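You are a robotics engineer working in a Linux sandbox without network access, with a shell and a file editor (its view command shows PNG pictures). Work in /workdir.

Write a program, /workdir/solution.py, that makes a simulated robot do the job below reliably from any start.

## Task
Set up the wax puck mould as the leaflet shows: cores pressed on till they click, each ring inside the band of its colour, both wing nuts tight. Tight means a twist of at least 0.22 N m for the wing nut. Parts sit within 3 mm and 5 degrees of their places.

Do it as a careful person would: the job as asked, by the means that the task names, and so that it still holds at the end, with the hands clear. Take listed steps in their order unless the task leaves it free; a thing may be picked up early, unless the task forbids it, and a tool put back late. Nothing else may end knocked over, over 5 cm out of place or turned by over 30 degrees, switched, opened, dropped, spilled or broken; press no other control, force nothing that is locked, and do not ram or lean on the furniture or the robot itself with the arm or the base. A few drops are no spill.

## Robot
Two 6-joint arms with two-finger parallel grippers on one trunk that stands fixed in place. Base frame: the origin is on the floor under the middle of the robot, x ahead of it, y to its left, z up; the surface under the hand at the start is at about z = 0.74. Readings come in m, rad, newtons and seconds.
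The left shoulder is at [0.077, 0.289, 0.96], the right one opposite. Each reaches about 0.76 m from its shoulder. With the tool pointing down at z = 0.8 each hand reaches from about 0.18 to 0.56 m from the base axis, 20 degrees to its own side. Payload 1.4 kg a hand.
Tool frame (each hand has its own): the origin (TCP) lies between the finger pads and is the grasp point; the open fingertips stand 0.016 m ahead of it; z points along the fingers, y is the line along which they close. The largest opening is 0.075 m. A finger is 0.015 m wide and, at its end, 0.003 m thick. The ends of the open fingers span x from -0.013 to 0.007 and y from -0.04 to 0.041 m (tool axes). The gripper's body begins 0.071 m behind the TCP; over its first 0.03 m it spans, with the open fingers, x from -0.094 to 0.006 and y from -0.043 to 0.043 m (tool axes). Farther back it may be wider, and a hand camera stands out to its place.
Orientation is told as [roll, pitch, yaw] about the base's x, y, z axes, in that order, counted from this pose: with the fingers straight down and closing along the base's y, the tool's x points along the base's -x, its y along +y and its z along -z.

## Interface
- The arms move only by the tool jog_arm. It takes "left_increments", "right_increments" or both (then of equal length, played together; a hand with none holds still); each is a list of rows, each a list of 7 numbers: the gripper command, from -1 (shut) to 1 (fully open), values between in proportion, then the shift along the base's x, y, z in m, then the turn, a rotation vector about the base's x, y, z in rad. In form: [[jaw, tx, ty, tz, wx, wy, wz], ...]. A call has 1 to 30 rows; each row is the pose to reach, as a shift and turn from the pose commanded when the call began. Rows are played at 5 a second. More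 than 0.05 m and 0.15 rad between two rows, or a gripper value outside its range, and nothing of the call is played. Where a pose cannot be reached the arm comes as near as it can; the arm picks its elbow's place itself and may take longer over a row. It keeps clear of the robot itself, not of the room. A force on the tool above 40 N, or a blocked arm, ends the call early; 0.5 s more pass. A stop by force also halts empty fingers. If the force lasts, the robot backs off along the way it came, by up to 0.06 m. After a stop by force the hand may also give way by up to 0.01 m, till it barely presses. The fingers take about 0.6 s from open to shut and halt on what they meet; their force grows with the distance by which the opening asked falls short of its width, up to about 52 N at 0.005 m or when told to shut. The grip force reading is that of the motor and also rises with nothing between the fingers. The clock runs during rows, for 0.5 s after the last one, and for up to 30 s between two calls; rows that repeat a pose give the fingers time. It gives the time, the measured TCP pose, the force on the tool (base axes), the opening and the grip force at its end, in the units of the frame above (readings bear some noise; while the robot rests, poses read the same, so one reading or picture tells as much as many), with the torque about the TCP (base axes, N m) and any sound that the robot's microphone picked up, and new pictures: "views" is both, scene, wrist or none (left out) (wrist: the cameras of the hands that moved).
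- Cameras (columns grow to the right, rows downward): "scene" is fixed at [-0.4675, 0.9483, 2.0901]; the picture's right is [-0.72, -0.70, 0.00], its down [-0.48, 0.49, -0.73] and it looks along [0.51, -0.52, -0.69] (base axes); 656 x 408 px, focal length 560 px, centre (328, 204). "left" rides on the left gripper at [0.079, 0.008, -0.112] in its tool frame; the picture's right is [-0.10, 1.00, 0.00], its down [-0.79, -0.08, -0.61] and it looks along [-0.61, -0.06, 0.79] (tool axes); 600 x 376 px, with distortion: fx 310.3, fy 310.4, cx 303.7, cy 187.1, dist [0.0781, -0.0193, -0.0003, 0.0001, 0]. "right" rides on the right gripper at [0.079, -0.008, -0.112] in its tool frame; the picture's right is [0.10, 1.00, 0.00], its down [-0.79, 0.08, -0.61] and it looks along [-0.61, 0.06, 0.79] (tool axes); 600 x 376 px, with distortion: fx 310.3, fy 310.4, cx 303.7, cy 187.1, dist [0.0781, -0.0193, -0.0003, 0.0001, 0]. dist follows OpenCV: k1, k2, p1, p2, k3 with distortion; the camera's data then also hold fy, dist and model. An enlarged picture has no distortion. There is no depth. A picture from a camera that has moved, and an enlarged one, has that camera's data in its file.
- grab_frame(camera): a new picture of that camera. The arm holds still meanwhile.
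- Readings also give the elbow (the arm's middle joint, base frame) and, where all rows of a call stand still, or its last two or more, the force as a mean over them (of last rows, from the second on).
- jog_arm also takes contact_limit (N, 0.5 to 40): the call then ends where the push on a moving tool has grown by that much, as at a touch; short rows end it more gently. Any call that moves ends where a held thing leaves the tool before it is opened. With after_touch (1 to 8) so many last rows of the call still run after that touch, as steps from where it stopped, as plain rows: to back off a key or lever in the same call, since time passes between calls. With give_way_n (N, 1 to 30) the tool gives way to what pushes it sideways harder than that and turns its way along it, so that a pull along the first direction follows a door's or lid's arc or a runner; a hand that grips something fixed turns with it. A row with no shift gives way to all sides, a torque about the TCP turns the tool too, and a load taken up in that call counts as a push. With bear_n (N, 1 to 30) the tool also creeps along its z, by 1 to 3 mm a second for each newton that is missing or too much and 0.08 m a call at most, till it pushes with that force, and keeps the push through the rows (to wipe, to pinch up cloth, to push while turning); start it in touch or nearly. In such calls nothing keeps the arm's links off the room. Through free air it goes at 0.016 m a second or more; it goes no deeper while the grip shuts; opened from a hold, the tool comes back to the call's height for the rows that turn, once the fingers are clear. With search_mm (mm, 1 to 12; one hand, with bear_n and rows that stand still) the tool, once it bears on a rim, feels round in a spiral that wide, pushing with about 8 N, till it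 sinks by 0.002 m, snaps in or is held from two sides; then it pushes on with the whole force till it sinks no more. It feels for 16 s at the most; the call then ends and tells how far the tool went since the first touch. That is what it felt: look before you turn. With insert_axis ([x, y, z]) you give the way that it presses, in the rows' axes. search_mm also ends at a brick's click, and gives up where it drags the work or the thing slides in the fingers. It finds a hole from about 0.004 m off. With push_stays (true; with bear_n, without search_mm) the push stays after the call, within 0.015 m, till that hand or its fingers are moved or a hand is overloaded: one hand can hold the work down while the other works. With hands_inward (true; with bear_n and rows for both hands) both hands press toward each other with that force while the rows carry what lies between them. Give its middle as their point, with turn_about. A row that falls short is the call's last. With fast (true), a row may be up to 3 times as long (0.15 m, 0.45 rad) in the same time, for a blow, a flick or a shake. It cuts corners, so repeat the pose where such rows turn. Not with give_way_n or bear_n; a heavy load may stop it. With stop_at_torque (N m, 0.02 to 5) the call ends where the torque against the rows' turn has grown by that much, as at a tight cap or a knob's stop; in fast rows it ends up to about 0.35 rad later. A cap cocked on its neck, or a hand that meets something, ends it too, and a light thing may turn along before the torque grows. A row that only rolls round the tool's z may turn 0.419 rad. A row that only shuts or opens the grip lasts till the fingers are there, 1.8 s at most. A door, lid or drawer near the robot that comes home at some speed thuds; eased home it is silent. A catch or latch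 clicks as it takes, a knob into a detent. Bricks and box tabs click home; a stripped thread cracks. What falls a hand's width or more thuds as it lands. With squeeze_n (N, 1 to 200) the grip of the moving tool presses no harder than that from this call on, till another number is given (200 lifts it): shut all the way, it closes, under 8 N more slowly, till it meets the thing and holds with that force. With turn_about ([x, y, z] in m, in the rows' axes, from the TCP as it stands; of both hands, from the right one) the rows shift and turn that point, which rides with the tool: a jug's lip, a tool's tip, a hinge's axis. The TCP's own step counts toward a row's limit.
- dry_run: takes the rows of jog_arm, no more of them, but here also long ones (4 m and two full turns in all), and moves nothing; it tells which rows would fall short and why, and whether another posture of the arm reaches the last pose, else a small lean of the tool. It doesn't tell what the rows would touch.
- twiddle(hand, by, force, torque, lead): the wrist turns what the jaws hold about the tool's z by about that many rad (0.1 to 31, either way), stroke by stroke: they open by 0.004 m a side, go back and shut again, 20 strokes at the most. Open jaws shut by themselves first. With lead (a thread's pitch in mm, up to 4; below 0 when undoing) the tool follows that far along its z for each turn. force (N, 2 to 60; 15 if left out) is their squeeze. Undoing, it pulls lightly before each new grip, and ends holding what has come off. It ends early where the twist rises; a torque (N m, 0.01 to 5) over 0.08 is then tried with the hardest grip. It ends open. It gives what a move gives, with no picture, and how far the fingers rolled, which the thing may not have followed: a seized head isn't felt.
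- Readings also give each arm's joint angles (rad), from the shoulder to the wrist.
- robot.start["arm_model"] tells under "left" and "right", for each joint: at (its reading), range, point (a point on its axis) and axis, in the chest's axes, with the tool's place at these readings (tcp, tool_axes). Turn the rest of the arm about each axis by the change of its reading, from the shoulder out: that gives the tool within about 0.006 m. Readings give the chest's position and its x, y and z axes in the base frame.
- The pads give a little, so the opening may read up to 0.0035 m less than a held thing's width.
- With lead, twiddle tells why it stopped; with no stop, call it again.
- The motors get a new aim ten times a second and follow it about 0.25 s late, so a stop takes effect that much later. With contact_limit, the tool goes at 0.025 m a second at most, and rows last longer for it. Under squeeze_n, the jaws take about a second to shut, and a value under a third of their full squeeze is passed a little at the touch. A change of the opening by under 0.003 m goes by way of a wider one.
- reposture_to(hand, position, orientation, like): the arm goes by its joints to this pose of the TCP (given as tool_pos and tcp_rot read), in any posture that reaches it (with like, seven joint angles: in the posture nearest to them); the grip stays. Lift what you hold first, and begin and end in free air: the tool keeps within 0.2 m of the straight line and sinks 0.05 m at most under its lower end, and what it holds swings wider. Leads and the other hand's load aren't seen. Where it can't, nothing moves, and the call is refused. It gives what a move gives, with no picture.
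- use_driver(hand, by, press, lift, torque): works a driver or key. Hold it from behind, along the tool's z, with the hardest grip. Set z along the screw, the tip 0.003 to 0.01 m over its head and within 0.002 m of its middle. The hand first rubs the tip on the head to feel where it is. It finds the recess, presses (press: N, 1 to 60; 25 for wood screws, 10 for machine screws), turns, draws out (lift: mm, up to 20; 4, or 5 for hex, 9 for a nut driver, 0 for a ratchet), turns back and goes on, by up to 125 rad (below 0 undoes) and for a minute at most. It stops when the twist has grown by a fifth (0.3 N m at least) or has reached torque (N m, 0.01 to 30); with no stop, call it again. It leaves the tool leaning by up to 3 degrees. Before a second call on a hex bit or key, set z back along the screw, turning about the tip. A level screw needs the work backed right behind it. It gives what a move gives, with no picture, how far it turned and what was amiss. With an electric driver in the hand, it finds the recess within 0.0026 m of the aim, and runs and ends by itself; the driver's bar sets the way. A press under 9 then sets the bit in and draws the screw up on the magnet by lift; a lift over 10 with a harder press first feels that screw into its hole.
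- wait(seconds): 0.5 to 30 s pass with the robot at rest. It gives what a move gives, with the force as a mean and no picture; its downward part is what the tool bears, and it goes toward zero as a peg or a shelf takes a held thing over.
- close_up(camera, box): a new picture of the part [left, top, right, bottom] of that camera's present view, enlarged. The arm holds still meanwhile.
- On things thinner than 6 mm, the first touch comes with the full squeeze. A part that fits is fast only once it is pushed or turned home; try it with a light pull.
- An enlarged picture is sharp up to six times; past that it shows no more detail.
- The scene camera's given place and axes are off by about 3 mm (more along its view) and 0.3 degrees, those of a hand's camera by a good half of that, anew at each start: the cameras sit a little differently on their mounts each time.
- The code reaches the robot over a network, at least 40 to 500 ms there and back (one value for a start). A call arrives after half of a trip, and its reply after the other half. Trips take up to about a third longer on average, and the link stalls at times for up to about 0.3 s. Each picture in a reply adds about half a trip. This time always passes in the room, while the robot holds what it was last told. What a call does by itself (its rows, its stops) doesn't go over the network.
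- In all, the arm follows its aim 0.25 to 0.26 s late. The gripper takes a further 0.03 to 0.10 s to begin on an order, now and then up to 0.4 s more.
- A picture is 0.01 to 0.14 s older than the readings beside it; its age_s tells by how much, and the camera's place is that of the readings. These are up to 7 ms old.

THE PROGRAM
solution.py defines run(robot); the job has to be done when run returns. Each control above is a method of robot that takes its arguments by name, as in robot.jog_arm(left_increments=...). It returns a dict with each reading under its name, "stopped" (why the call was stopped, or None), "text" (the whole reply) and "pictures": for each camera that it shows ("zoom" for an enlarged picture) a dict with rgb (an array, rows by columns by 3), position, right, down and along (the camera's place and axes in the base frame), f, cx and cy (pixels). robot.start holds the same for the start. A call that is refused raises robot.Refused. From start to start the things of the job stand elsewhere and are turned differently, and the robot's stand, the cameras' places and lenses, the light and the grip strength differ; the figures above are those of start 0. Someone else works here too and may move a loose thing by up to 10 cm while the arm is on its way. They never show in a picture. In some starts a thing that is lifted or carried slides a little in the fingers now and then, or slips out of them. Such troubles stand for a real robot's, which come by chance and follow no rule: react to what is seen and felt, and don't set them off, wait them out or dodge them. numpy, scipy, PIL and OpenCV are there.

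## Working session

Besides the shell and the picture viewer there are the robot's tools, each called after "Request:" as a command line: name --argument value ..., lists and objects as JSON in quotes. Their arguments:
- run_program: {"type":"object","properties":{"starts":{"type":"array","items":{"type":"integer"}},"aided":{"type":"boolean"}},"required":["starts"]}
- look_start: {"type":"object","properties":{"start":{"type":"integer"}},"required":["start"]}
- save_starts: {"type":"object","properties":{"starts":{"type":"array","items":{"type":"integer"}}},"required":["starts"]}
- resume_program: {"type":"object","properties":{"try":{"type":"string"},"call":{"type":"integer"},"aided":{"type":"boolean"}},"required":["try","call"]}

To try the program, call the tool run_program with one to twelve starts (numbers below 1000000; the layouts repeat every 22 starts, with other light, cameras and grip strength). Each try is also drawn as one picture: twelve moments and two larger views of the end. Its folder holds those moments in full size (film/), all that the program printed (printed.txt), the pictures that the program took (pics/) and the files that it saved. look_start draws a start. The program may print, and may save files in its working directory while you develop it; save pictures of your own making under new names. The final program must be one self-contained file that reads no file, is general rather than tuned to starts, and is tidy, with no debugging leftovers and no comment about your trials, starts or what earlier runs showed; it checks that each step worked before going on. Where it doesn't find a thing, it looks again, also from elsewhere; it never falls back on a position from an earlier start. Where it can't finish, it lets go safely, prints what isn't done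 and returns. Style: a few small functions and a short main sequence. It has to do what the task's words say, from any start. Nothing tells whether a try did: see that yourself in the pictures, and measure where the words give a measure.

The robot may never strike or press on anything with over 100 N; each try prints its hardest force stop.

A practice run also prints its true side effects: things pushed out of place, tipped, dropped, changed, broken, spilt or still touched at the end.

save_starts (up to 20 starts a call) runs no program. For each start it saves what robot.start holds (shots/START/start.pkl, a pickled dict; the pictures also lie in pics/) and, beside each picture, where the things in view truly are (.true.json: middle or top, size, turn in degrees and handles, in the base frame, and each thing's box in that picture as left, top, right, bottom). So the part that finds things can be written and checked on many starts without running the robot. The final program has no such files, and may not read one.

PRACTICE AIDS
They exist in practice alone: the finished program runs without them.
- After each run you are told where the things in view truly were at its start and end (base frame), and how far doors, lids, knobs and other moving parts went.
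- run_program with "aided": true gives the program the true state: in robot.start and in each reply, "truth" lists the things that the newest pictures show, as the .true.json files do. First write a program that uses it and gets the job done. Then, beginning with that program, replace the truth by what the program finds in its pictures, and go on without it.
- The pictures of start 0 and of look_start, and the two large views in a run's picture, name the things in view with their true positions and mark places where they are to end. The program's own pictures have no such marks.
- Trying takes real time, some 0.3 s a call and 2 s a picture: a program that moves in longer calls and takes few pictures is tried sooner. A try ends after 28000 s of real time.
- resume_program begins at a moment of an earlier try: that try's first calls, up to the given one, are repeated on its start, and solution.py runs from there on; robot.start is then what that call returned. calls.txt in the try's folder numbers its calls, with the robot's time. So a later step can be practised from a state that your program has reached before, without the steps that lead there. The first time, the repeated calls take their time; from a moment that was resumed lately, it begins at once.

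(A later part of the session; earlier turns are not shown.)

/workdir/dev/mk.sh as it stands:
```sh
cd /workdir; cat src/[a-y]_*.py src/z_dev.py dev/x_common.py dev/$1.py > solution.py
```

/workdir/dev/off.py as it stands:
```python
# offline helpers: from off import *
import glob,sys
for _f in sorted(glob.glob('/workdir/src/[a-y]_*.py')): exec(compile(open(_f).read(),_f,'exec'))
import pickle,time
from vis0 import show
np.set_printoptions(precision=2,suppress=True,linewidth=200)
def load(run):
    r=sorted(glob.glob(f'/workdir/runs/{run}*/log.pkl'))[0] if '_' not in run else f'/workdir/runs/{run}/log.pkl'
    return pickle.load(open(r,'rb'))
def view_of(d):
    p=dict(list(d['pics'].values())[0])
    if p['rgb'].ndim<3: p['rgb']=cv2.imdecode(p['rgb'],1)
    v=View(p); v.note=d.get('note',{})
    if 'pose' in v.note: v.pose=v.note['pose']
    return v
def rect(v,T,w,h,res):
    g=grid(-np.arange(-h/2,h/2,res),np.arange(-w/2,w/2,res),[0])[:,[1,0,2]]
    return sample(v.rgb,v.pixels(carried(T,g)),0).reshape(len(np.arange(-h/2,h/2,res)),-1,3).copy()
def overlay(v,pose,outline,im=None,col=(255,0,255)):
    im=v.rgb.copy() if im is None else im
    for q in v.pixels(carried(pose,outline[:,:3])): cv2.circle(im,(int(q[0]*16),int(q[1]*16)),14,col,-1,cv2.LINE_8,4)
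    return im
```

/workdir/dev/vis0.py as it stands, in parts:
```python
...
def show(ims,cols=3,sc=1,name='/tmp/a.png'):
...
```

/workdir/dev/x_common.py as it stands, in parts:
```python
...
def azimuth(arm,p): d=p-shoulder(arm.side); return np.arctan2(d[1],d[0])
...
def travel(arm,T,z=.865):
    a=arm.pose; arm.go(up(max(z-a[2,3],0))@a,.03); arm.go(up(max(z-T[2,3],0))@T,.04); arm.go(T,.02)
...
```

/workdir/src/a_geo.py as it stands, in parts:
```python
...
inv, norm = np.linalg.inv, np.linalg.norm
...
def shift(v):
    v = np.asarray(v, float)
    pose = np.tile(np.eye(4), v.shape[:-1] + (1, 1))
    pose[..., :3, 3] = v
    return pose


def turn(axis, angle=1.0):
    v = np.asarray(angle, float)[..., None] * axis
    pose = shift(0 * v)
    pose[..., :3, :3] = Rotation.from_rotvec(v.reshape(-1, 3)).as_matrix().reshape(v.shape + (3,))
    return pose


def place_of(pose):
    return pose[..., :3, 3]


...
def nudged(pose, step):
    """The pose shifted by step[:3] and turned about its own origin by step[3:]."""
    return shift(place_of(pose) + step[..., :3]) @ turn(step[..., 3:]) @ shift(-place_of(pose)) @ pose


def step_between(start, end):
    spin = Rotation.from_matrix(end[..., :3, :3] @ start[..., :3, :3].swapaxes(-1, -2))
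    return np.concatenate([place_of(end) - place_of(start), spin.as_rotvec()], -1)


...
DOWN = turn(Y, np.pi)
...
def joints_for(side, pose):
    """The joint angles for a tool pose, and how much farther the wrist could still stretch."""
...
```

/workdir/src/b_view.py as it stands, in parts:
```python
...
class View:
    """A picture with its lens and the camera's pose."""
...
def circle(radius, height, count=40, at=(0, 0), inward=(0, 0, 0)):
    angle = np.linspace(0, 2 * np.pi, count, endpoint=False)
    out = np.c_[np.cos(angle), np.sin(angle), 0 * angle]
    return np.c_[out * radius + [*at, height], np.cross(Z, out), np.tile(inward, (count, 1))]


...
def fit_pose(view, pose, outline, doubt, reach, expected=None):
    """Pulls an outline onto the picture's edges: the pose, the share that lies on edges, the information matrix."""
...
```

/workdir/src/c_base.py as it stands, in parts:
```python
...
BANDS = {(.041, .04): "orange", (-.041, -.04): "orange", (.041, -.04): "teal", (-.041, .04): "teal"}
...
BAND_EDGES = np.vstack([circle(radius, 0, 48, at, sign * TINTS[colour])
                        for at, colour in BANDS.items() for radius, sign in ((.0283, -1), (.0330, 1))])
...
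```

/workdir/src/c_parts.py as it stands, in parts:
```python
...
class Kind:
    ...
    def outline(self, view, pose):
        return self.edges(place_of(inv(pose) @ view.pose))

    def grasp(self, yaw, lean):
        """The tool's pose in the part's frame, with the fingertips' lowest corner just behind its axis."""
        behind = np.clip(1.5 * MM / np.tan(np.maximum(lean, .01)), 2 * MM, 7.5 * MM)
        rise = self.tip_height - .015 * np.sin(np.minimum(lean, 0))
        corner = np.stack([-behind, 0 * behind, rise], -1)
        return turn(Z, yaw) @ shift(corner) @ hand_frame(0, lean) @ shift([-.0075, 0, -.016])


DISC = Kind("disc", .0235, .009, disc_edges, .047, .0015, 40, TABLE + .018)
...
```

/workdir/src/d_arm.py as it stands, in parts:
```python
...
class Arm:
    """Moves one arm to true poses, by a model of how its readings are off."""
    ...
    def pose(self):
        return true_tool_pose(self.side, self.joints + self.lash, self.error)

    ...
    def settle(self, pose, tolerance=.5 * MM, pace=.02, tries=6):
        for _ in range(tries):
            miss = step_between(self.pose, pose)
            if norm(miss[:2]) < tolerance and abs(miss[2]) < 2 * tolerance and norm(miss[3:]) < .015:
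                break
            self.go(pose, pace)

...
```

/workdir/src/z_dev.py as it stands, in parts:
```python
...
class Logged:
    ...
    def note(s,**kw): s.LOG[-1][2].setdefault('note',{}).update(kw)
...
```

```bash
cd /workdir/dev; cat mont.py vis0.py; cat > t.py <<'E'
from off import *
L=load('011')
for k in list(range(41,66))+list(range(155,177)):
    n,kw,d=L[k]
    if n=='jog_arm':
        r=np.array(kw['left_increments'])
        print(k,len(r),'cmd',r[-1,1:]*1000,'got',(np.array(d['left_tool_pos'])-L[k-1][2]['left_tool_pos'])*1000 if 'left_tool_pos' in L[k-1][2] else None,np.array(d['left_joint angles'])*1000,d['clock'])
    else: print(k,n,kw,list(d.get('note',{})), d.get('clock'))
print(L[173][2]['text'])
print(L[172][2]['text'])
E
python3 t.py
```

```text
import sys,cv2,numpy as np,os
# usage: mont.py cols scale files...
cols=int(sys.argv[1]); sc=float(sys.argv[2]); fs=sys.argv[3:]
ims=[]
for f in fs:
    im=cv2.resize(cv2.imread(f),(int(600*sc),int(376*sc)),interpolation=cv2.INTER_AREA if sc<1 else cv2.INTER_CUBIC)
    cv2.putText(im,os.path.basename(f)[:-4],(3,14),0,0.45,(0,255,255),1); ims.append(im)
while len(ims)%cols: ims.append(ims[0]*0)
cv2.imwrite('/tmp/a.png',np.vstack([np.hstack(ims[i:i+cols]) for i in range(0,len(ims),cols)]))
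import numpy as np, cv2, pickle
from scipy.spatial.transform import Rotation as Rot
np.set_printoptions(precision=4,suppress=True,linewidth=160)
class View:
    def __init__(s,pic):
        s.rgb=pic['rgb']; s.f=np.array([pic['f'],pic.get('fy',pic['f'])]); s.c=np.array([pic['cx'],pic['cy']])-0.5
        s.dist=np.array(pic.get('dist',[0]*5),float)
        s.p=np.array(pic['position'],float); s.R=Rot.from_matrix(np.array([pic['right'],pic['down'],pic['along']]).T).as_matrix()
    def pix(s,X):
        xy=X[...,:2]/np.maximum(X[...,2:],1e-4); x,y=xy[...,0],xy[...,1]; r2=np.minimum(x*x+y*y,2.)
        k1,k2,p1,p2,k3=s.dist; g=1+r2*(k1+r2*(k2+r2*k3))
        return np.stack([x*g+2*p1*x*y+p2*(r2+2*x*x),y*g+p1*(r2+2*y*y)+2*p2*x*y],-1)*s.f+s.c
    def project(s,P): return s.pix((np.asarray(P)-s.p)@s.R)
    def rect(s,c,R,w,h,res):
        u,v=np.meshgrid(np.arange(-w/2,w/2,res),np.arange(h/2,-h/2,-res))
        P=c+u[...,None]*R[:,0]+v[...,None]*R[:,1]
        q=s.project(P).astype(np.float32)
        return cv2.remap(s.rgb,q[...,0],q[...,1],cv2.INTER_CUBIC)
def load(run): return pickle.load(open(f'/workdir/runs/{run}/log.pkl','rb'))
def show(ims,cols=3,sc=1,name='/tmp/a.png'):
    H=max(i.shape[0] for i in ims);W=max(i.shape[1] for i in ims)
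    ims=[np.dstack([i]*3) if i.ndim==2 else i for i in ims]
    ims=[np.pad(np.clip(i,0,255).astype(np.uint8),((0,H-i.shape[0]),(0,W-i.shape[1]),(0,0))) for i in ims]
    cols=min(cols,len(ims))
    while len(ims)%cols: ims.append(ims[0]*0)
    im=np.vstack([np.hstack(ims[i:i+cols]) for i in range(0,len(ims),cols)])[...,::-1]
    cv2.imwrite(name,cv2.resize(im,None,fx=sc,fy=sc,interpolation=cv2.INTER_AREA if sc<1 else cv2.INTER_CUBIC))
41 3 cmd [ 0.52 -0.15 62.54 -0.41  0.05  0.69] got None [-199. -202.    0. 2555.  255. 1592.  -10.] 51.0
42 15 cmd [ 176.75 -435.37    5.92  -34.38  -35.95 -935.98] got [ 178.3 -431.4    4.4] [ 705.  935.    0.  986.  641. 1559.  -28.] 54.8
43 3 cmd [ -1.8   -4.65 -41.4   -1.92   5.25  -1.52] got [ -0.9  -2.7 -38.5] [ 707.  981.    0. 1054.  532. 1555.  -24.] 56.1
44 grab_frame {'camera': 'left'} ['pose', 'tool', 'arm', 'joints', 'error', 'args'] None
45 close_up {'camera': 'left', 'box': [198, 87, 401, 214]} ['pose', 'tool', 'arm', 'joints', 'error', 'args', 'kind', 'fit', 'guess', 'doubt'] None
46 3 cmd [ -1.56  -2.48 -20.98  -1.73  -0.87   0.58] got None [ 710. 1012.    0. 1077.  475. 1555.  -21.] 58.1
47 1 cmd [-1.66 -0.08 -0.88  1.47 -1.08  1.21] got [-2.4 -0.1 -3.2] [ 714. 1012.    0. 1089.  468. 1557.  -17.] 59.0
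48 1 cmd [ 1.08  0.42  2.32 -1.   -4.23  1.65] got [0.2 0.5 0.1] [ 714. 1012.    0. 1087.  469. 1555.  -19.] 59.9
49 1 cmd [ 1.25  0.34  2.22 -2.22 -5.82  2.35] got [ 0.4 -0.3 -0.6] [ 714. 1012.    0. 1093.  461. 1559.  -21.] 60.8
50 1 cmd [ 0.63  0.4   2.82 -3.48  0.69  2.59] got [0.7 0.6 1.6] [ 712. 1009.    0. 1094.  461. 1559.  -14.] 61.7
51 1 cmd [ 0.66  0.64  1.22  2.58 -0.74 -3.95] got [0.5 0.5 0.5] [ 710. 1007.    0. 1094.  461. 1560.  -16.] 62.6
52 grab_frame {'camera': 'left'} ['pose', 'tool', 'arm', 'joints', 'error', 'args'] None
53 close_up {'camera': 'left', 'box': [198, 87, 401, 214]} ['pose', 'tool', 'arm', 'joints', 'error', 'args', 'kind', 'fit', 'guess', 'doubt'] None
54 1 cmd [-1.3  -2.28 -7.78 -0.41  2.54 -6.93] got None [ 714. 1009.    0. 1101.  449. 1557.  -19.] 64.2
55 1 cmd [-0.39 -0.67 -5.68  1.8   4.62  4.04] got [ 0.7 -1.1 -2.9] [ 714. 1018.    0. 1098.  443. 1557.  -19.] 65.1
56 1 cmd [-1.09  0.43 -2.78  4.37  4.99  2.14] got [-0.5  0.1 -1.9] [ 714. 1025.    0. 1091.  449. 1557.  -19.] 66.0
57 1 cmd [-0.59  0.33 -0.88 -1.56  0.92  3.05] got [-1.1 -0.3 -2.3] [ 716. 1026.    0. 1096.  443. 1560.  -10.] 67.2
58 1 cmd [ 1.74  2.05  1.42 -1.21 -2.11 -3.02] got [ 0.5  1.4 -1. ] [ 714. 1028.    0. 1096.  445. 1559.  -10.] 68.1
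59 1 cmd [ 1.24  0.65  2.42 -1.29 -4.72 -3.93] got [1.2 1.9 0.5] [ 710. 1026.    0. 1094.  449. 1557.  -19.] 69.0
60 grab_frame {'camera': 'left'} ['pose', 'tool', 'arm', 'joints', 'error', 'args'] None
61 5 cmd [ -1.34  -2.99 -12.05  -5.42  -2.37  -2.38] got None [ 716. 1026.    0. 1112.  403. 1559.  -19.] 71.0
62 8 cmd [ -2.55   3.14 -22.23  14.04  19.12   3.73] got [ 6.9 -5.5 -4.4] [ 716. 1045.    0. 1105.  358. 1559.  -19.] 73.3
63 grab_frame {'camera': 'left'} ['pose', 'tool', 'arm', 'joints', 'error', 'args'] None
64 2 cmd [0. 0. 0. 0. 0. 0.] got None [ 714. 1045.    0. 1119.  349. 1559.  -19.] 75.0
65 4 cmd [-7.19  8.1  28.69 30.22 39.58  3.81] got [-15.4  13.7   7.1] [ 712. 1025.    0. 1089.  496. 1553.  -19.] 76.5
155 3 cmd [ 0.28  0.43 63.88  0.    0.08 -0.  ] got None [ 321.  344.    0. 1887.  623. 1567.  -28.] 168.8
156 7 cmd [  90.65 -183.48    2.86  -18.73  -22.3  -274.32] got [  91.1 -182.2    5. ] [ 595. 1004.    0.  775. 1040. 1557.  -26.] 170.9
157 3 cmd [ -0.56  -1.72 -45.09   5.74   4.04  -1.68] got [ -0.7  -2.8 -43.9] [ 602. 1021.    0.  915.  880. 1564.  -23.] 172.3
158 grab_frame {'camera': 'left'} ['pose', 'tool', 'arm', 'joints', 'error', 'args'] None
159 close_up {'camera': 'left', 'box': [199, 91, 401, 218]} ['pose', 'tool', 'arm', 'joints', 'error', 'args', 'kind', 'fit', 'guess', 'doubt'] None
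160 2 cmd [ -0.5    0.43 -19.09   3.93   9.03  -1.83] got None [ 600. 1052.    0.  939.  838. 1564.  -24.] 174.1
161 1 cmd [-0.08 -0.34  1.21 -4.23  1.36  0.37] got [ 0.3 -0.1  0.1] [ 597. 1061.    0.  920.  852. 1555.  -26.] 175.0
162 1 cmd [ 0.49  1.04  1.1   0.4  -8.12  4.16] got [-1.9  0.3 -2.9] [ 600. 1049.    0.  953.  827. 1559.  -24.] 176.0
163 1 cmd [ 1.74 -0.22  4.   -0.17 -4.01  3.05] got [2.3 0.7 4.1] [ 597. 1052.    0.  930.  846. 1557.  -28.] 176.9
164 grab_frame {'camera': 'left'} ['pose', 'tool', 'arm', 'joints', 'error', 'args'] None
165 close_up {'camera': 'left', 'box': [199, 91, 401, 218]} ['pose', 'tool', 'arm', 'joints', 'error', 'args', 'kind', 'fit', 'guess', 'doubt'] None
166 1 cmd [ 0.74  0.56 -9.4   1.35 -3.72  6.37] got None [ 597. 1052.    0.  941.  820. 1567.  -23.] 178.5
167 1 cmd [-3.02  1.07 -7.7   4.04 14.   -3.14] got [ -4.5   1.6 -10.8] [ 599. 1063.    0.  962.  806. 1566.  -21.] 179.4
168 1 cmd [ 0.87 -1.43  3.1  -5.07 -0.37 -2.85] got [ 0.8 -0.4  1.5] [ 595. 1065.    0.  953.  813. 1559.  -23.] 180.4
169 1 cmd [ 0.48 -0.43  1.6   0.98 -4.68 -2.35] got [ 0.2 -2.   2.8] [ 599. 1066.    0.  939.  824. 1560.  -23.] 181.3
170 1 cmd [-0.46  0.49 -1.2   1.17 -1.13 -0.41] got [-0.7  2.5 -3.9] [ 595. 1063.    0.  958.  810. 1559.  -24.] 182.2
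171 1 cmd [ 1.02 -0.87  2.7  -0.96 -5.75 -0.52] got [ 0.4 -1.4  1.9] [ 597. 1065.    0.  949.  815. 1560.  -23.] 183.1
172 grab_frame {'camera': 'left'} ['pose', 'tool', 'arm', 'joints', 'error', 'args'] None
173 5 cmd [ -0.22  -0.82 -13.18   0.58  -3.17  -1.34] got None [ 600. 1063.    0.  963.  791. 1567.  -23.] 185.1
174 8 cmd [ -2.63   0.33 -22.37   1.24  13.55  -2.66] got [ 8.6 -6.5 -4.2] [ 600. 1066.    0.  981.  721. 1566.  -28.] 187.4
175 grab_frame {'camera': 'left'} ['pose', 'tool', 'arm', 'joints', 'error', 'args'] None
176 2 cmd [0. 0. 0. 0. 0. 0.] got None [ 600. 1094.    0.  993.  716. 1564.  -28.] 189.1
clock: 185.1
left_tool_pos: [0.4999, -0.0001, 0.7932]
left_tcp_rot: [0.005, -0.326, -0.623]
left_wrist_force: [0.4, 0.7, 3.5]
left_torque: [0.03, 0.04, -0.01]
left_finger_gap: 0.0465
left_grip_force: 32.6
left_joint angles: [0.6, 1.063, 0.0, 0.963, 0.791, 1.567, -0.023]
left_elbow: [0.2673, 0.1599, 1.0888]
right_tool_pos: [0.2503, -0.4934, 0.9583]
right_tcp_rot: [0.016, 0.043, -0.494]
right_wrist_force: [1.1, -1.2, 0.7]
right_torque: [0.02, 0.02, 0.0]
right_finger_gap: 0.075
right_grip_force: 0.0
right_joint angles: [-0.754, 0.202, 0.0, 1.695, 1.29, 1.567, -0.26]
right_elbow: [0.1117, -0.3489, 1.2189]
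left joints allow a turn about the tool's z of: [2.094, -2.094]
chest position: [0.0, 0.0, 0.96]
chest axes: [[1.0, 0.0, 0.0001], [0.0, 1.0, 0.0], [-0.0001, 0.0, 1.0]]
taken
```

```bash
cd /workdir/dev; cat > t.py <<'E'
from off import *
L=load('011')
def rd(d,n='left'):
    spin = Rotation.from_euler("xyz", d[n+"_tcp_rot"]).as_rotvec()
    return shift(d[n+"_tool_pos"]) @ turn(spin) @ DOWN
def vw(p):
    p=dict(p); p['rgb']=np.zeros((2,2,3)); return View(p)
M=inv(rd(L[0][2]))@vw(L[0][2]['pics']['left']).pose
for k in range(28,len(L)):
    n,kw,d=L[k]
    if n=='jog_arm': T=rd(d); gap=d['left_finger_gap']
    else:
        p=list(d['pics'].values())[0]
        print(k,n,gap,step_between(T,vw(p).pose@inv(M))*1000,p.get('age_s'))
print(L[172][2].keys(), p.keys(), p['position'])
E
python3 t.py
```

```text
Traceback (most recent call last):
  File "/workdir/dev/t.py", line 14, in <module>
    print(k,n,gap,step_between(T,vw(p).pose@inv(M))*1000,p.get('age_s'))
              ^^^
NameError: name 'gap' is not defined. Did you mean: 'map'?
```

```bash
cd /workdir/dev; sed -i 's/range(28,len(L))/range(27,len(L))/' t.py; python3 t.py
```

```text
28 grab_frame 0.0751 [-0.16 -0.16 -0.09  0.01 -1.13 -1.62] 0.042
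32 close_up 0.0608 [ 0.67 -0.16 -0.04 -0.67 -0.15 -1.33] 0.034
37 close_up 0.0608 [ 0.35 -0.15  0.01 -0.4  -0.66  0.56] 0.03
40 close_up 0.0468 [ 0.73 -0.53 -0.07 -0.74  0.95 -1.99] 0.028
44 grab_frame 0.0468 [ 1.02 -0.14  0.06 -0.37  1.81 -2.38] 0.048
45 close_up 0.0468 [ 1.01 -0.14  0.05 -0.33  1.81 -2.43] 0.023
52 grab_frame 0.0468 [ 1.51  0.5   0.09  0.49  1.79 -1.23] 0.028
53 close_up 0.0468 [ 1.06  0.18 -0.27  1.01  1.98 -1.74] 0.036
60 grab_frame 0.0468 [ 0.03 -1.01 -1.34 -0.69  0.02 -3.88] 0.027
63 grab_frame 0.0468 [ 1.77  0.05 -0.02 -1.17  0.75 -0.91] 0.03
66 grab_frame 0.0574 [ 1.48  0.23  0.06 -0.22  0.21 -0.11] 0.028
67 close_up 0.0574 [ 1.49  0.23  0.07 -0.31  0.12 -0.11] 0.043
71 close_up 0.0604 [ 0.25  0.47 -0.46 -0.82  0.13 -0.14] 0.041
74 close_up 0.0604 [ 0.17 -0.19  0.15 -1.3  -0.46 -0.91] 0.052
77 close_up 0.0463 [ 0.82 -0.38  0.51 -1.39 -1.6  -2.24] 0.026
81 grab_frame 0.0463 [ 0.51  0.8  -0.58  0.88  1.66  0.44] 0.021
82 close_up 0.0463 [ 0.49  0.82 -0.61  1.06  1.86  0.47] 0.029
86 grab_frame 0.0463 [ 0.54  0.01 -0.11 -0.33  1.11 -0.15] 0.045
87 close_up 0.0463 [ 0.54  0.01 -0.11 -0.33  1.11 -0.15] 0.043
94 grab_frame 0.0463 [ 0.65  0.38  0.24 -0.31  0.97 -0.73] 0.041
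97 grab_frame 0.0464 [ 0.06 -0.42  0.15 -0.72  0.86 -1.27] 0.021
100 grab_frame 0.0575 [ 0.14 -0.12 -0.38  0.28  0.52 -1.53] 0.041
101 close_up 0.0575 [ 0.13 -0.11 -0.39  0.37  0.6  -1.48] 0.04
105 close_up 0.0607 [ 0.87  0.08 -0.15  0.19 -0.49 -0.68] 0.021
109 close_up 0.0607 [ 0.38  0.06 -0.2  -1.72  0.88 -1.02] 0.043
116 close_up 0.0465 [ 0.23  0.09 -0.04 -0.15  0.55  0.4 ] 0.02
120 grab_frame 0.0465 [ 1.07  0.06  0.03 -1.5   0.62 -1.43] 0.035
121 close_up 0.0465 [ 1.08  0.05  0.13 -1.54  0.62 -1.42] 0.043
128 grab_frame 0.0465 [ 1.17  0.39 -0.77  0.81  1.38 -0.11] 0.048
129 close_up 0.0465 [ 1.16  0.39 -0.78  0.86  1.47 -0.14] 0.023
136 grab_frame 0.0465 [ 1.23  0.07 -0.    0.48  0.31  0.09] 0.027
139 grab_frame 0.0465 [ 1.01  0.04 -0.05 -0.32  1.33 -0.87] 0.037
142 grab_frame 0.0576 [ 0.73 -0.32  0.2  -0.33 -0.61 -1.69] 0.051
143 close_up 0.0576 [ 0.84 -0.32  0.21 -0.33 -0.74 -1.65] 0.026
147 close_up 0.0607 [ 0.59  0.72 -0.16 -1.31  0.68  1.85] 0.019
150 close_up 0.0607 [ 0.46 -0.61  0.04  0.33  0.53 -2.22] 0.04
154 close_up 0.0465 [ 0.47  0.55 -0.05 -0.46  1.28  0.64] 0.029
158 grab_frame 0.0465 [ 0.77 -0.1  -0.44  0.05  0.48 -0.44] 0.022
159 close_up 0.0465 [ 0.76 -0.1  -0.45  0.1   0.56 -0.46] 0.03
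164 grab_frame 0.0465 [ 0.7  -0.21 -0.12 -0.34  0.63 -1.  ] 0.026
165 close_up 0.0465 [ 0.71 -0.21 -0.11 -0.39  0.51 -1.  ] 0.024
172 grab_frame 0.0465 [ 0.89 -0.11  0.05 -0.57 -0.07 -1.18] 0.021
175 grab_frame 0.0465 [ 0.78  0.02 -0.01 -2.07  0.09 -0.29] 0.037
178 grab_frame 0.0577 [ 0.2  -0.56 -0.63  0.77  0.87 -1.44] 0.025
179 close_up 0.0577 [-0.   -0.37 -0.9   1.67  2.15 -1.27] 0.024
dict_keys(['stopped', 'text', 'taken', 'truth', 'pics', 'note']) dict_keys(['position', 'right', 'down', 'along', 'f', 'cx', 'cy', 'age_s', 'rgb']) [0.41 0.07 0.89]
```

```bash
cd /workdir/dev; cat > t.py <<'E'
from off import *
L=load('011')
base=pickle.load(open('cal.pkl','rb'))[4]
ims=[]
pins=np.vstack([circle(.003,.019,16,at) for at in BANDS]+[circle(.004,0,16,at) for at in BANDS])
for k in (52,86,128,164):
    v=view_of(L[k][2]); Q,s,I=fit_pose(v,base,BAND_EDGES,[.002]*3+[.005]*3,.004)
    ims.append(overlay(v,Q,np.vstack([BAND_EDGES,pins])))
    v=view_of(L[k+1][2]); ims.append(overlay(v,Q,pins,overlay(v,v.note['fit'],DISC.outline(v,v.note['fit'])),(0,255,0)))
show(ims,2,1.3)
E
python3 t.py
```

```text
(no output)
```

View /tmp/a.png

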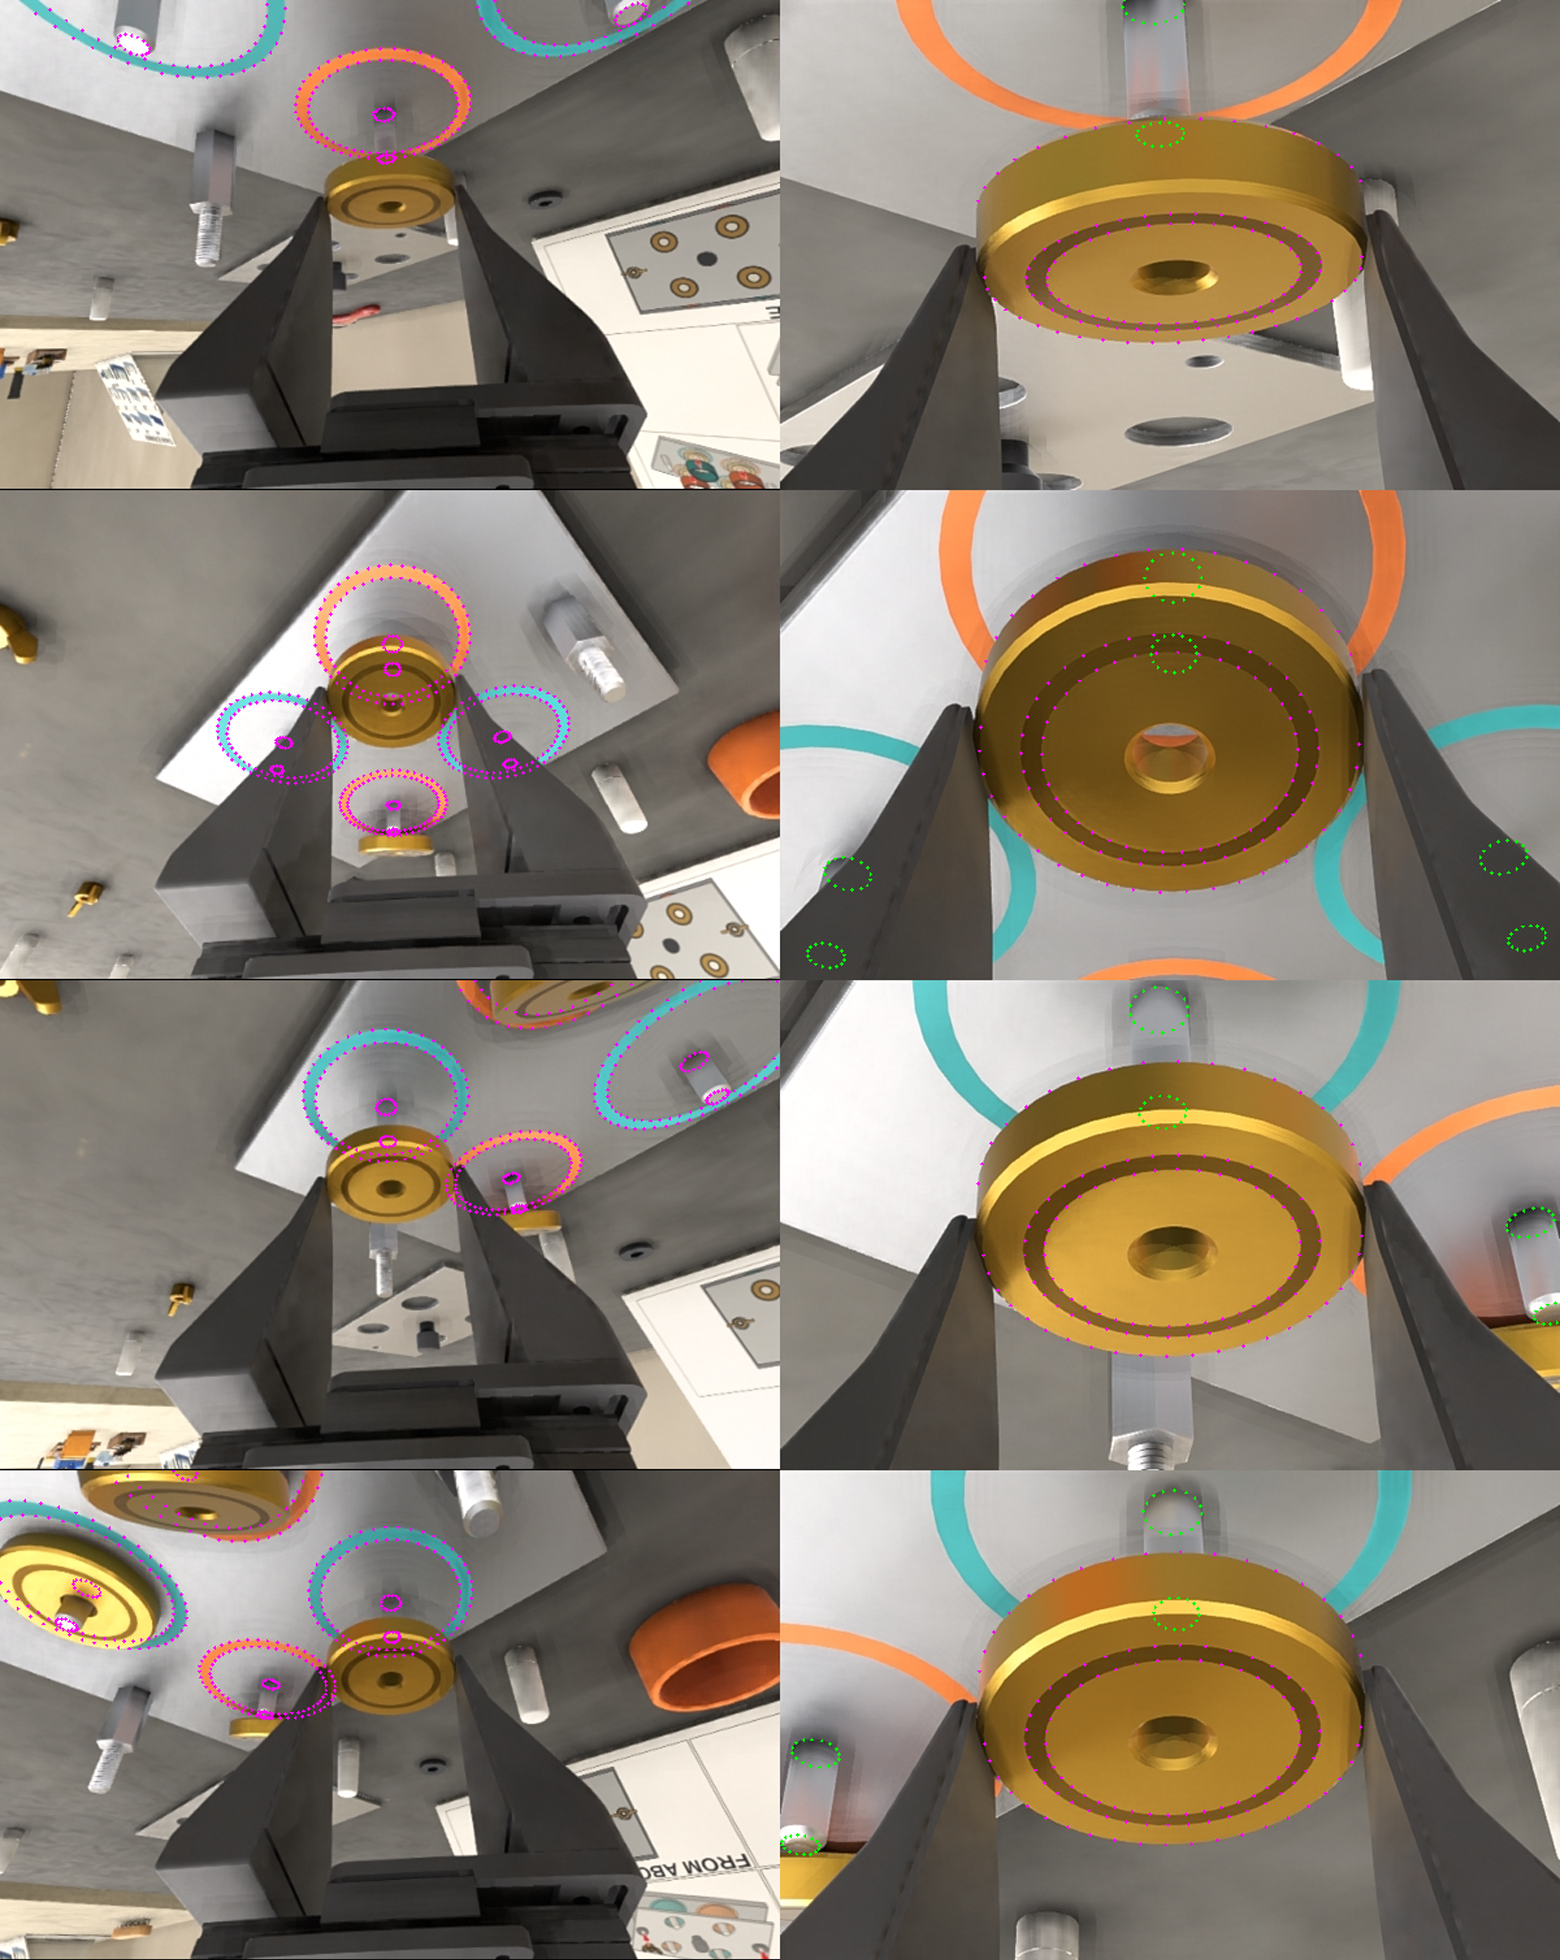

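```bash
cd /workdir/dev; cat lag.py; cat > t.py <<'E'
from off import *
L=load('011')
def rd(d,n='left'):
    spin = Rotation.from_euler("xyz", d[n+"_tcp_rot"]).as_rotvec()
    return shift(d[n+"_tool_pos"]) @ turn(spin) @ DOWN
def vw(p):
    p=dict(p); p['rgb']=np.zeros((2,2,3)); return View(p)
M=inv(rd(L[0][2]))@vw(L[0][2]['pics']['left']).pose
print(M*1000)
C=rd(L[0][2])
for k in range(1,len(L)):
    n,kw,d=L[k]
    if n=='jog_arm':
        T=rd(d); gap=d['left_finger_gap']
        if 'left_increments' in kw: C0=C; C=nudged(C,np.array(kw['left_increments'][-1][1:]))
        else: continue
        jc=joints_for(1,C)[0]; j=joints_for(1,T)[0]
        if k>100: print(k,gap,'dcmd',((jc-joints_for(1,C0)[0])*1000).round(1),'lag',((jc-j)*1000).round(1), d['chest position'], d['chest axes'][2])
    elif k>100:
        p=list(d['pics'].values())[0]; j=joints_for(1,vw(p).pose@inv(M))[0]; print('      pic',' '*50,((jc-j)*1000).round(1))
E
python3 t.py
```

```text
from cal1 import *
def track(run,h):
    L=load(run); d=L[0][2]; m=d['arm_model'][h]
    pose=lambda d:(np.array(d[h+'_tool_pos']),Rot.from_euler('xyz',d[h+'_tcp_rot']).as_matrix()@R0)
    p,R=pose(d); out=[]
    for n,k,d in L[1:]:
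        if h+'_increments' in k:
            r=k[h+'_increments'][-1]; p=p+r[1:4]; R=Rot.from_rotvec(r[4:]).as_matrix()@R
        elif n!='wait': continue
        out.append((ik(h,p,R)[0],ik(h,*pose(d))[0],p,pose(d)[0],np.array(d[h+'_wrist_force'])))
    return [np.array(x) for x in zip(*out)]
if __name__=='__main__':
  np.set_printoptions(precision=1)
  for run in('005_start21','005_start3'):
   for h in('right','left'):
    C,A,*_=track(run,h); S=np.sign(np.diff(A,axis=0)); E=(C-A)[1:]*1000
    print(run,h,' '.join('[%.1f±%.1f %.1f±%.1f]'%(E[S[:,j]>0,j].mean(),E[S[:,j]>0,j].std(),E[S[:,j]<0,j].mean(),E[S[:,j]<0,j].std()) for j in range(6)))
[[ -97.44 -787.02 -609.18   78.29]
 [ 995.24  -77.81  -58.66    6.92]
 [  -1.23 -612.    790.86 -113.23]
 [   0.      0.      0.   1000.  ]]
      pic                                                    [  1.   -2.6 -13.2  12.9   0.3   3.7]
102 0.0607 dcmd [   2.7  -31.6 -212.   243.7   -0.1   -2. ] lag [  0.3 -11.1   6.   -6.   -0.2   3.6] [0.0001, 0.0, 0.96] [0.0, 0.0, 1.0]
103 0.0607 dcmd [ 498.6 -829.6 1348.  -799.2   18.4   20.2] lag [  7.4 -11.9   4.5   6.   -4.4  -2. ] [0.0001, 0.0, 0.96] [0.0, 0.0, 1.0]
104 0.0607 dcmd [   7.7  133.3  116.5 -240.1   -5.3   -6.9] lag [ 5.4  5.5  0.5 -1.7 -2.9 -3.5] [0.0001, 0.0, 0.96] [0.0, 0.0, 1.0]
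      pic                                                    [ 4.7  2.7  3.5 -1.6 -2.8 -2.1]
106 0.0607 dcmd [  5.6  59.7   7.  -61.1  -1.   -8.6] lag [ 5.7  5.7 -1.9 -1.9 -6.1 -6.1] [0.0001, 0.0, 0.96] [0.0, 0.0, 1.0]
107 0.0607 dcmd [  0.1  33.7  10.2 -46.2  -3.2  -2.4] lag [ 3.6  7.1 -3.8  3.2 -1.5 -0.8] [0.0001, 0.0, 0.96] [0.0, 0.0, 1.0]
108 0.0607 dcmd [-5.4  1.3 -1.6  4.8  5.3  6.1] lag [ 0.2  6.8 -4.   2.2  2.7  2.5] [0.0001, 0.0, 0.96] [0.0, 0.0, 1.0]
      pic                                                    [-1.2  4.9 -2.   1.5  5.2  4.3]
110 0.0607 dcmd [-4.9  2.8 -1.6 -2.6  4.7  4.7] lag [-2.4  4.2 -4.5  0.8  8.6  5. ] [0.0001, 0.0, 0.96] [0.0, 0.0, 1.0]
111 0.0607 dcmd [-2.6 -2.6 -0.5 -1.4  5.9  2.5] lag [-0.7  1.2 -3.8 -1.2  3.6  1.5] [0.0001, 0.0, 0.96] [0.0, 0.0, 1.0]
112 0.0607 dcmd [ 5.  -3.   0.7 -2.1 -5.8 -4.2] lag [ 1.3 -1.3 -3.   3.   2.  -2.7] [0.0001, 0.0, 0.96] [0.0, 0.0, 1.0]
113 0.0607 dcmd [ 2.  -2.5  0.8  4.2 -1.6 -4.3] lag [ 1.6 -3.6 -4.   4.9  0.2 -7.2] [0.0001, 0.0, 0.96] [0.0, 0.0, 1.0]
114 0.0465 dcmd [0. 0. 0. 0. 0. 0.] lag [ 2.3 -0.1 -4.7  1.2 -0.6 -0.3] [0.0001, 0.0, 0.96] [0.0, 0.0, 1.0]
115 0.0465 dcmd [  1.5 -82.5 -38.1 118.3  -2.7   2.8] lag [  2.6  -7.4 -10.6   1.   -1.9   4.7] [0.0001, 0.0, 0.96] [0.0, 0.0, 1.0]
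      pic                                                    [ 2.  -8.5 -9.1  0.1 -1.6  4.8]
117 0.0465 dcmd [   0.9 -129.  -113.8  243.    -0.3   -0.9] lag [ 2.4 -8.2 -9.7  1.  -2.5  3. ] [0.0001, 0.0, 0.96] [0.0, 0.0, 1.0]
118 0.0465 dcmd [ -623.7   769.8 -1234.2   444.9   -16.1    -8.3] lag [ -1.5   3.8 -26.4   8.7   1.9  -2.4] [0.0001, 0.0, 0.96] [0.0, 0.0, 1.0]
119 0.0465 dcmd [  -8.8   27.1  116.5 -140.7    6.9   -1.2] lag [ 1.1 -4.2 -4.6 -6.  -0.1 -0.2] [0.0001, 0.0, 0.96] [0.0, 0.0, 1.0]
      pic                                                    [-1.  -7.3  1.3 -8.2  2.4  2.7]
      pic                                                    [-1.  -7.2  1.5 -8.5  2.4  2.7]
122 0.0465 dcmd [ -1.4  14.4  52.8 -66.2  -1.3   6.8] lag [  0.8  -6.1   5.7 -11.4   2.4  -3. ] [0.0001, 0.0, 0.96] [0.0, 0.0, 1.0]
123 0.0465 dcmd [-0.3 -1.   8.6 -4.6  3.2 -3.7] lag [ 2.2 -3.7 -5.8 -4.3  2.3 -4.4] [0.0001, 0.0, 0.96] [0.0, 0.0, 1.0]
124 0.0465 dcmd [  4.7   2.6 -11.7   7.2  -0.5  -1.4] lag [  3.2  -2.7 -14.1  -1.9   2.4  -0.4] [0.0001, 0.0, 0.96] [0.0, 0.0, 1.0]
125 0.0465 dcmd [ 1.   1.1 -8.5  2.4 -0.2  4.9] lag [  5.4  -7.9   3.4 -11.2   0.9  -0.5] [0.0001, 0.0, 0.96] [0.0, 0.0, 1.0]
126 0.0465 dcmd [ 2.3 -5.5 17.8 -9.3 -1.7 -0.6] lag [  5.  -10.3 -14.6   0.4  -1.1  -1.2] [0.0001, 0.0, 0.96] [0.0, 0.0, 1.0]
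127 0.0465 dcmd [ -1.9  -1.6 -19.2  11.9  -2.1  -1.1] lag [  4.7 -11.2  -7.   -1.2  -2.8  -2.1] [0.0001, 0.0, 0.96] [0.0, 0.0, 1.0]
      pic                                                    [  2.4 -16.9   0.8  -5.   -1.6   0.1]
      pic                                                    [  2.4 -17.    1.   -5.2  -1.6   0.1]
130 0.0465 dcmd [ -2.4   7.4  25.7 -30.4  -1.9  -1.4] lag [  2.5  -3.4 -11.    0.6  -3.7  -3.6] [0.0001, 0.0, 0.96] [0.0, 0.0, 1.0]
131 0.0465 dcmd [-2.3  8.7 -5.5  2.5 -0.9 -1.5] lag [-2.6 -3.1 -9.9 -3.2 -1.2 -0.5] [0.0001, 0.0, 0.96] [0.0, 0.0, 1.0]
132 0.0465 dcmd [-5.1  0.4  1.  -3.8  3.3  3.8] lag [ 0.5 -6.4 -2.  -7.2 -3.5  1.3] [0.0001, 0.0, 0.96] [0.0, 0.0, 1.0]
133 0.0465 dcmd [ 6.4 -3.3  8.  -4.  -3.1  1.9] lag [  3.  -10.2   6.  -12.8  -2.9  -0.7] [0.0001, 0.0, 0.96] [0.0, 0.0, 1.0]
134 0.0465 dcmd [ 2.6 -3.7  7.8 -5.5  1.3 -2.9] lag [  4.1 -12.    5.5 -12.8  -1.8  -4. ] [0.0001, 0.0, 0.96] [0.0, 0.0, 1.0]
135 0.0465 dcmd [ 1.  -1.8 -0.6 -0.   1.1 -3.3] lag [  2.3 -15.2   3.8 -12.3   2.1  -4.6] [0.0001, 0.0, 0.96] [0.0, 0.0, 1.0]
      pic                                                    [  0.5 -20.1  13.2 -17.5   2.5  -2.9]
137 0.0465 dcmd [ -5.6  15.1  20.5 -40.    4.1  -0.3] lag [  0.6  -0.3 -13.   -5.8   4.    2.7] [0.0001, 0.0, 0.96] [0.0, 0.0, 1.0]
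138 0.0465 dcmd [ -2.1  31.8  -4.6 -22.6   2.2   8.6] lag [  1.5   6.8 -13.1 -15.1  -1.1   1.9] [0.0001, 0.0, 0.96] [0.0, 0.0, 1.0]
      pic                                                    [ -0.4   2.6  -5.1 -19.6   0.9   4.1]
140 0.0576 dcmd [0. 0. 0. 0. 0. 0.] lag [ 0.6 -0.5 -0.3  0.5 -0.7  1.7] [0.0001, 0.0, 0.96] [0.0, 0.0, 1.0]
141 0.0576 dcmd [  4.8 -55.9 -55.3 130.1  -6.1  -3.2] lag [  0.8  -4.5 -10.6   8.4   0.9  -0.9] [0.0001, 0.0, 0.96] [0.0, 0.0, 1.0]
      pic                                                    [ 0.3 -7.5 -4.2  5.6  1.3  1.3]
      pic                                                    [ 0.1 -7.8 -3.7  5.4  1.3  1.5]
144 0.0607 dcmd [   1.8  -29.3 -167.7  197.    -0.6   -1.8] lag [  2.6  -5.1 -14.5  12.9  -2.1  -0.7] [0.0001, 0.0, 0.96] [0.0, 0.0, 1.0]
145 0.0607 dcmd [ 482.  -644.7 1069.7 -426.4    9.     6. ] lag [ 3.2 -2.7  2.4 -3.4 -0.7 -0.1] [0.0001, 0.0, 0.96] [0.0, 0.0, 1.0]
146 0.0607 dcmd [  -1.8  126.   119.6 -242.8    1.7    1.7] lag [ 5.4  4.6  0.6 -1.1 -0.6 -0.4] [0.0001, 0.0, 0.96] [0.0, 0.0, 1.0]
      pic                                                    [ 2.3  3.1  2.2 -1.4  1.2  0.3]
148 0.0607 dcmd [  6.3  44.3  11.9 -48.4  -1.5  -3.7] lag [ 5.1  4.6 -1.6  1.8 -0.4 -1.6] [0.0001, 0.0, 0.96] [0.0, 0.0, 1.0]
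149 0.0607 dcmd [ -2.1  29.1   9.5 -37.9   0.8  -0.9] lag [ 4.4  6.1 -3.3  4.8  0.  -3.8] [0.0001, 0.0, 0.96] [0.0, 0.0, 1.0]
      pic                                                    [ 5.6  4.   0.6  2.4  0.2 -2.8]
151 0.0607 dcmd [ 2.9  2.2 -0.2  0.8 -0.8 -4.2] lag [ 5.7  4.7 -1.8  1.5 -2.4 -6.4] [0.0001, 0.0, 0.96] [0.0, 0.0, 1.0]
152 0.0465 dcmd [0. 0. 0. 0. 0. 0.] lag [ 5.3  3.9 -1.5 -1.  -1.3 -6. ] [0.0001, 0.0, 0.96] [0.0, 0.0, 1.0]
153 0.0465 dcmd [  1.5 -76.  -31.5 101.4  -1.6  -2.8] lag [  3.6 -14.8  -2.5  -7.3  -1.9  -3.7] [0.0001, 0.0, 0.96] [0.0, 0.0, 1.0]
      pic                                                    [  1.4 -16.5   0.   -9.3  -0.6  -2.4]
155 0.0465 dcmd [   1.4 -121.2 -116.   237.2   -0.5   -1.3] lag [  1.9 -15.3  -0.4  -9.9  -0.5  -2.1] [0.0001, 0.0, 0.96] [0.0, 0.0, 1.0]
156 0.0465 dcmd [ -274.5   672.3 -1116.5   416.     -6.5     2.4] lag [  0.3  -3.8  -4.2 -11.    1.1  -2.7] [0.0001, 0.0, 0.96] [0.0, 0.0, 1.0]
157 0.0465 dcmd [  -4.1   25.2  130.4 -149.1    3.2    1.5] lag [  2.9   4.5 -16.6   1.8  -1.6  -3.9] [0.0001, 0.0, 0.96] [0.0, 0.0, 1.0]
      pic                                                    [ 2.2 -0.6 -8.6 -1.6 -1.  -2.8]
      pic                                                    [ 2.2 -0.7 -8.4 -1.7 -1.  -2.8]
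160 0.0465 dcmd [  0.8  26.1  25.2 -41.6  -2.6  -1.9] lag [  3.6   1.4 -15.6   2.6  -5.8  -3.6] [0.0001, 0.0, 0.96] [0.0, 0.0, 1.0]
161 0.0465 dcmd [ 0.8 -2.2 -0.4  1.4 -4.2  1. ] lag [  1.4  -9.7   2.2 -10.6  -0.8  -1.7] [0.0001, 0.0, 0.96] [0.0, 0.0, 1.0]
162 0.0465 dcmd [  0.5 -11.1  17.8 -13.2   5.8   1.9] lag [  4.3  -9.6 -13.7   1.7   2.   -0.3] [0.0001, 0.0, 0.96] [0.0, 0.0, 1.0]
163 0.0465 dcmd [  0.7   0.6 -16.7  12.7   2.7   1.5] lag [  1.2 -13.3  -5.5  -6.2   6.3   3. ] [0.0001, 0.0, 0.96] [0.0, 0.0, 1.0]
      pic                                                    [  0.5 -18.    3.1 -10.4   7.4   4.4]
      pic                                                    [  0.5 -17.9   2.9 -10.2   7.4   4.4]
166 0.0465 dcmd [  0.5   7.9  23.  -33.3   5.    4.5] lag [  1.2  -4.7   7.1 -13.5   1.9   2.2] [0.0001, 0.0, 0.96] [0.0, 0.0, 1.0]
167 0.0465 dcmd [ 0.   9.5 10.8 -6.4 -5.3 -1.5] lag [ 3.3 -4.1 -6.4 -3.8 -2.7  0.7] [0.0001, 0.0, 0.96] [0.0, 0.0, 1.0]
168 0.0465 dcmd [  0.    0.9 -13.9   9.8  -4.7  -1.5] lag [ 0.9 -6.5 -7.6 -3.3 -0.6 -1.3] [0.0001, 0.0, 0.96] [0.0, 0.0, 1.0]
169 0.0465 dcmd [-1.3 -2.6 -1.   0.3  2.9 -2.1] lag [  3.1  -9.2   2.4 -11.    0.8  -2.1] [0.0001, 0.0, 0.96] [0.0, 0.0, 1.0]
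170 0.0465 dcmd [-0.2 -2.8 10.2 -7.7  1.5 -0.7] lag [ -0.5 -11.9  -2.6  -8.6   3.3  -2.3] [0.0001, 0.0, 0.96] [0.0, 0.0, 1.0]
171 0.0465 dcmd [-1.1 -2.5 -5.4  2.5  2.5 -0.3] lag [  0.1 -14.5  -0.5 -10.5   5.6  -3.3] [0.0001, 0.0, 0.96] [0.0, 0.0, 1.0]
      pic                                                    [ -0.8 -18.5   7.5 -14.    6.7  -1.4]
173 0.0465 dcmd [ -2.3  14.2  26.4 -42.9   2.4   0.1] lag [  0.3   1.2  13.8 -28.5  -0.8  -3.7] [0.0, 0.0, 0.96] [-0.0001, 0.0, 1.0]
174 0.0465 dcmd [ -0.1  33.9  23.7 -45.6  -7.1  -0.3] lag [ 1.2 30.5 21.5 -6.6 -5.9  3.1] [0.0, 0.0, 0.96] [-0.0001, 0.0, 1.0]
      pic                                                    [-0.3 28.3 25.4 -7.2 -3.6  4.1]
176 0.0577 dcmd [0. 0. 0. 0. 0. 0.] lag [ 0.3  5.2  4.   3.1 -3.9  0.6] [0.0001, 0.0, 0.96] [0.0, 0.0, 1.0]
177 0.0577 dcmd [  4.4 -52.2 -74.9 152.9  -3.5   3.4] lag [  0.5  -2.1 -14.8  14.9  -1.1   5.5] [0.0001, 0.0, 0.96] [0.0, 0.0, 1.0]
      pic                                                    [ 1.2 -7.1 -7.5 11.5 -1.1  6.3]
      pic                                                    [ 1.1 -8.  -6.7 10.  -1.1  6.2]
```

```bash
cd /workdir/dev; cat >> x_common.py <<'E'
def restore(robot):
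    le,re,lm,rm,base,start=pickle.load(open('/workdir/dev/cal.pkl','rb'))
    now=robot.start; robot.start=start
    L,R=Arm(robot,'left'),Arm(robot,'right')
    L.error,R.error,L.mount,R.mount=le,re,lm,rm
    L.reply=R.reply=robot.wait(seconds=.5)
    return L,R,base,start['truth']
E
cat > e8.py <<'E'
def go(robot):
    L,R,base,T0=restore(robot)
    p=place_of(base@shift([-.041,.04,.04]))
    T=shift(p)@DISC.grasp(azimuth(L,p),.35)
    travel(L,T); L.settle(T)
    def jog(rows):
        robot.jog_arm(left_increments=[[1,*r] for r in rows]); robot.grab_frame(camera='left')
    for k in range(6): jog([[0]*6])
    for k in range(3): robot.wait(seconds=.5); robot.grab_frame(camera='left')
    for k in range(8): jog([[0,0,-1e-4,0,0,0]])
    for k in range(8): jog([[0,0,-1e-3,0,0,0]]*4)
    for k in range(8): jog([[0,0,1e-3,0,0,0]]); robot.wait(seconds=2); robot.grab_frame(camera='left')
    for k in range(8): jog([[0,0,-1e-3,0,0,0]])
    for k in range(8): jog([[0,0,1e-2*(-1)**k,0,0,0]])
E
sh mk.sh e8; sed -n 25,32p ../runs/011_start21/calls.txt
```

```text
25 32.8 s jog_arm
26 33.0 s grab_frame
27 34.9 s jog_arm
28 35.1 s grab_frame
29 36.4 s jog_arm
30 39.7 s jog_arm
31 41.2 s jog_arm
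32 41.4 s close_up
```

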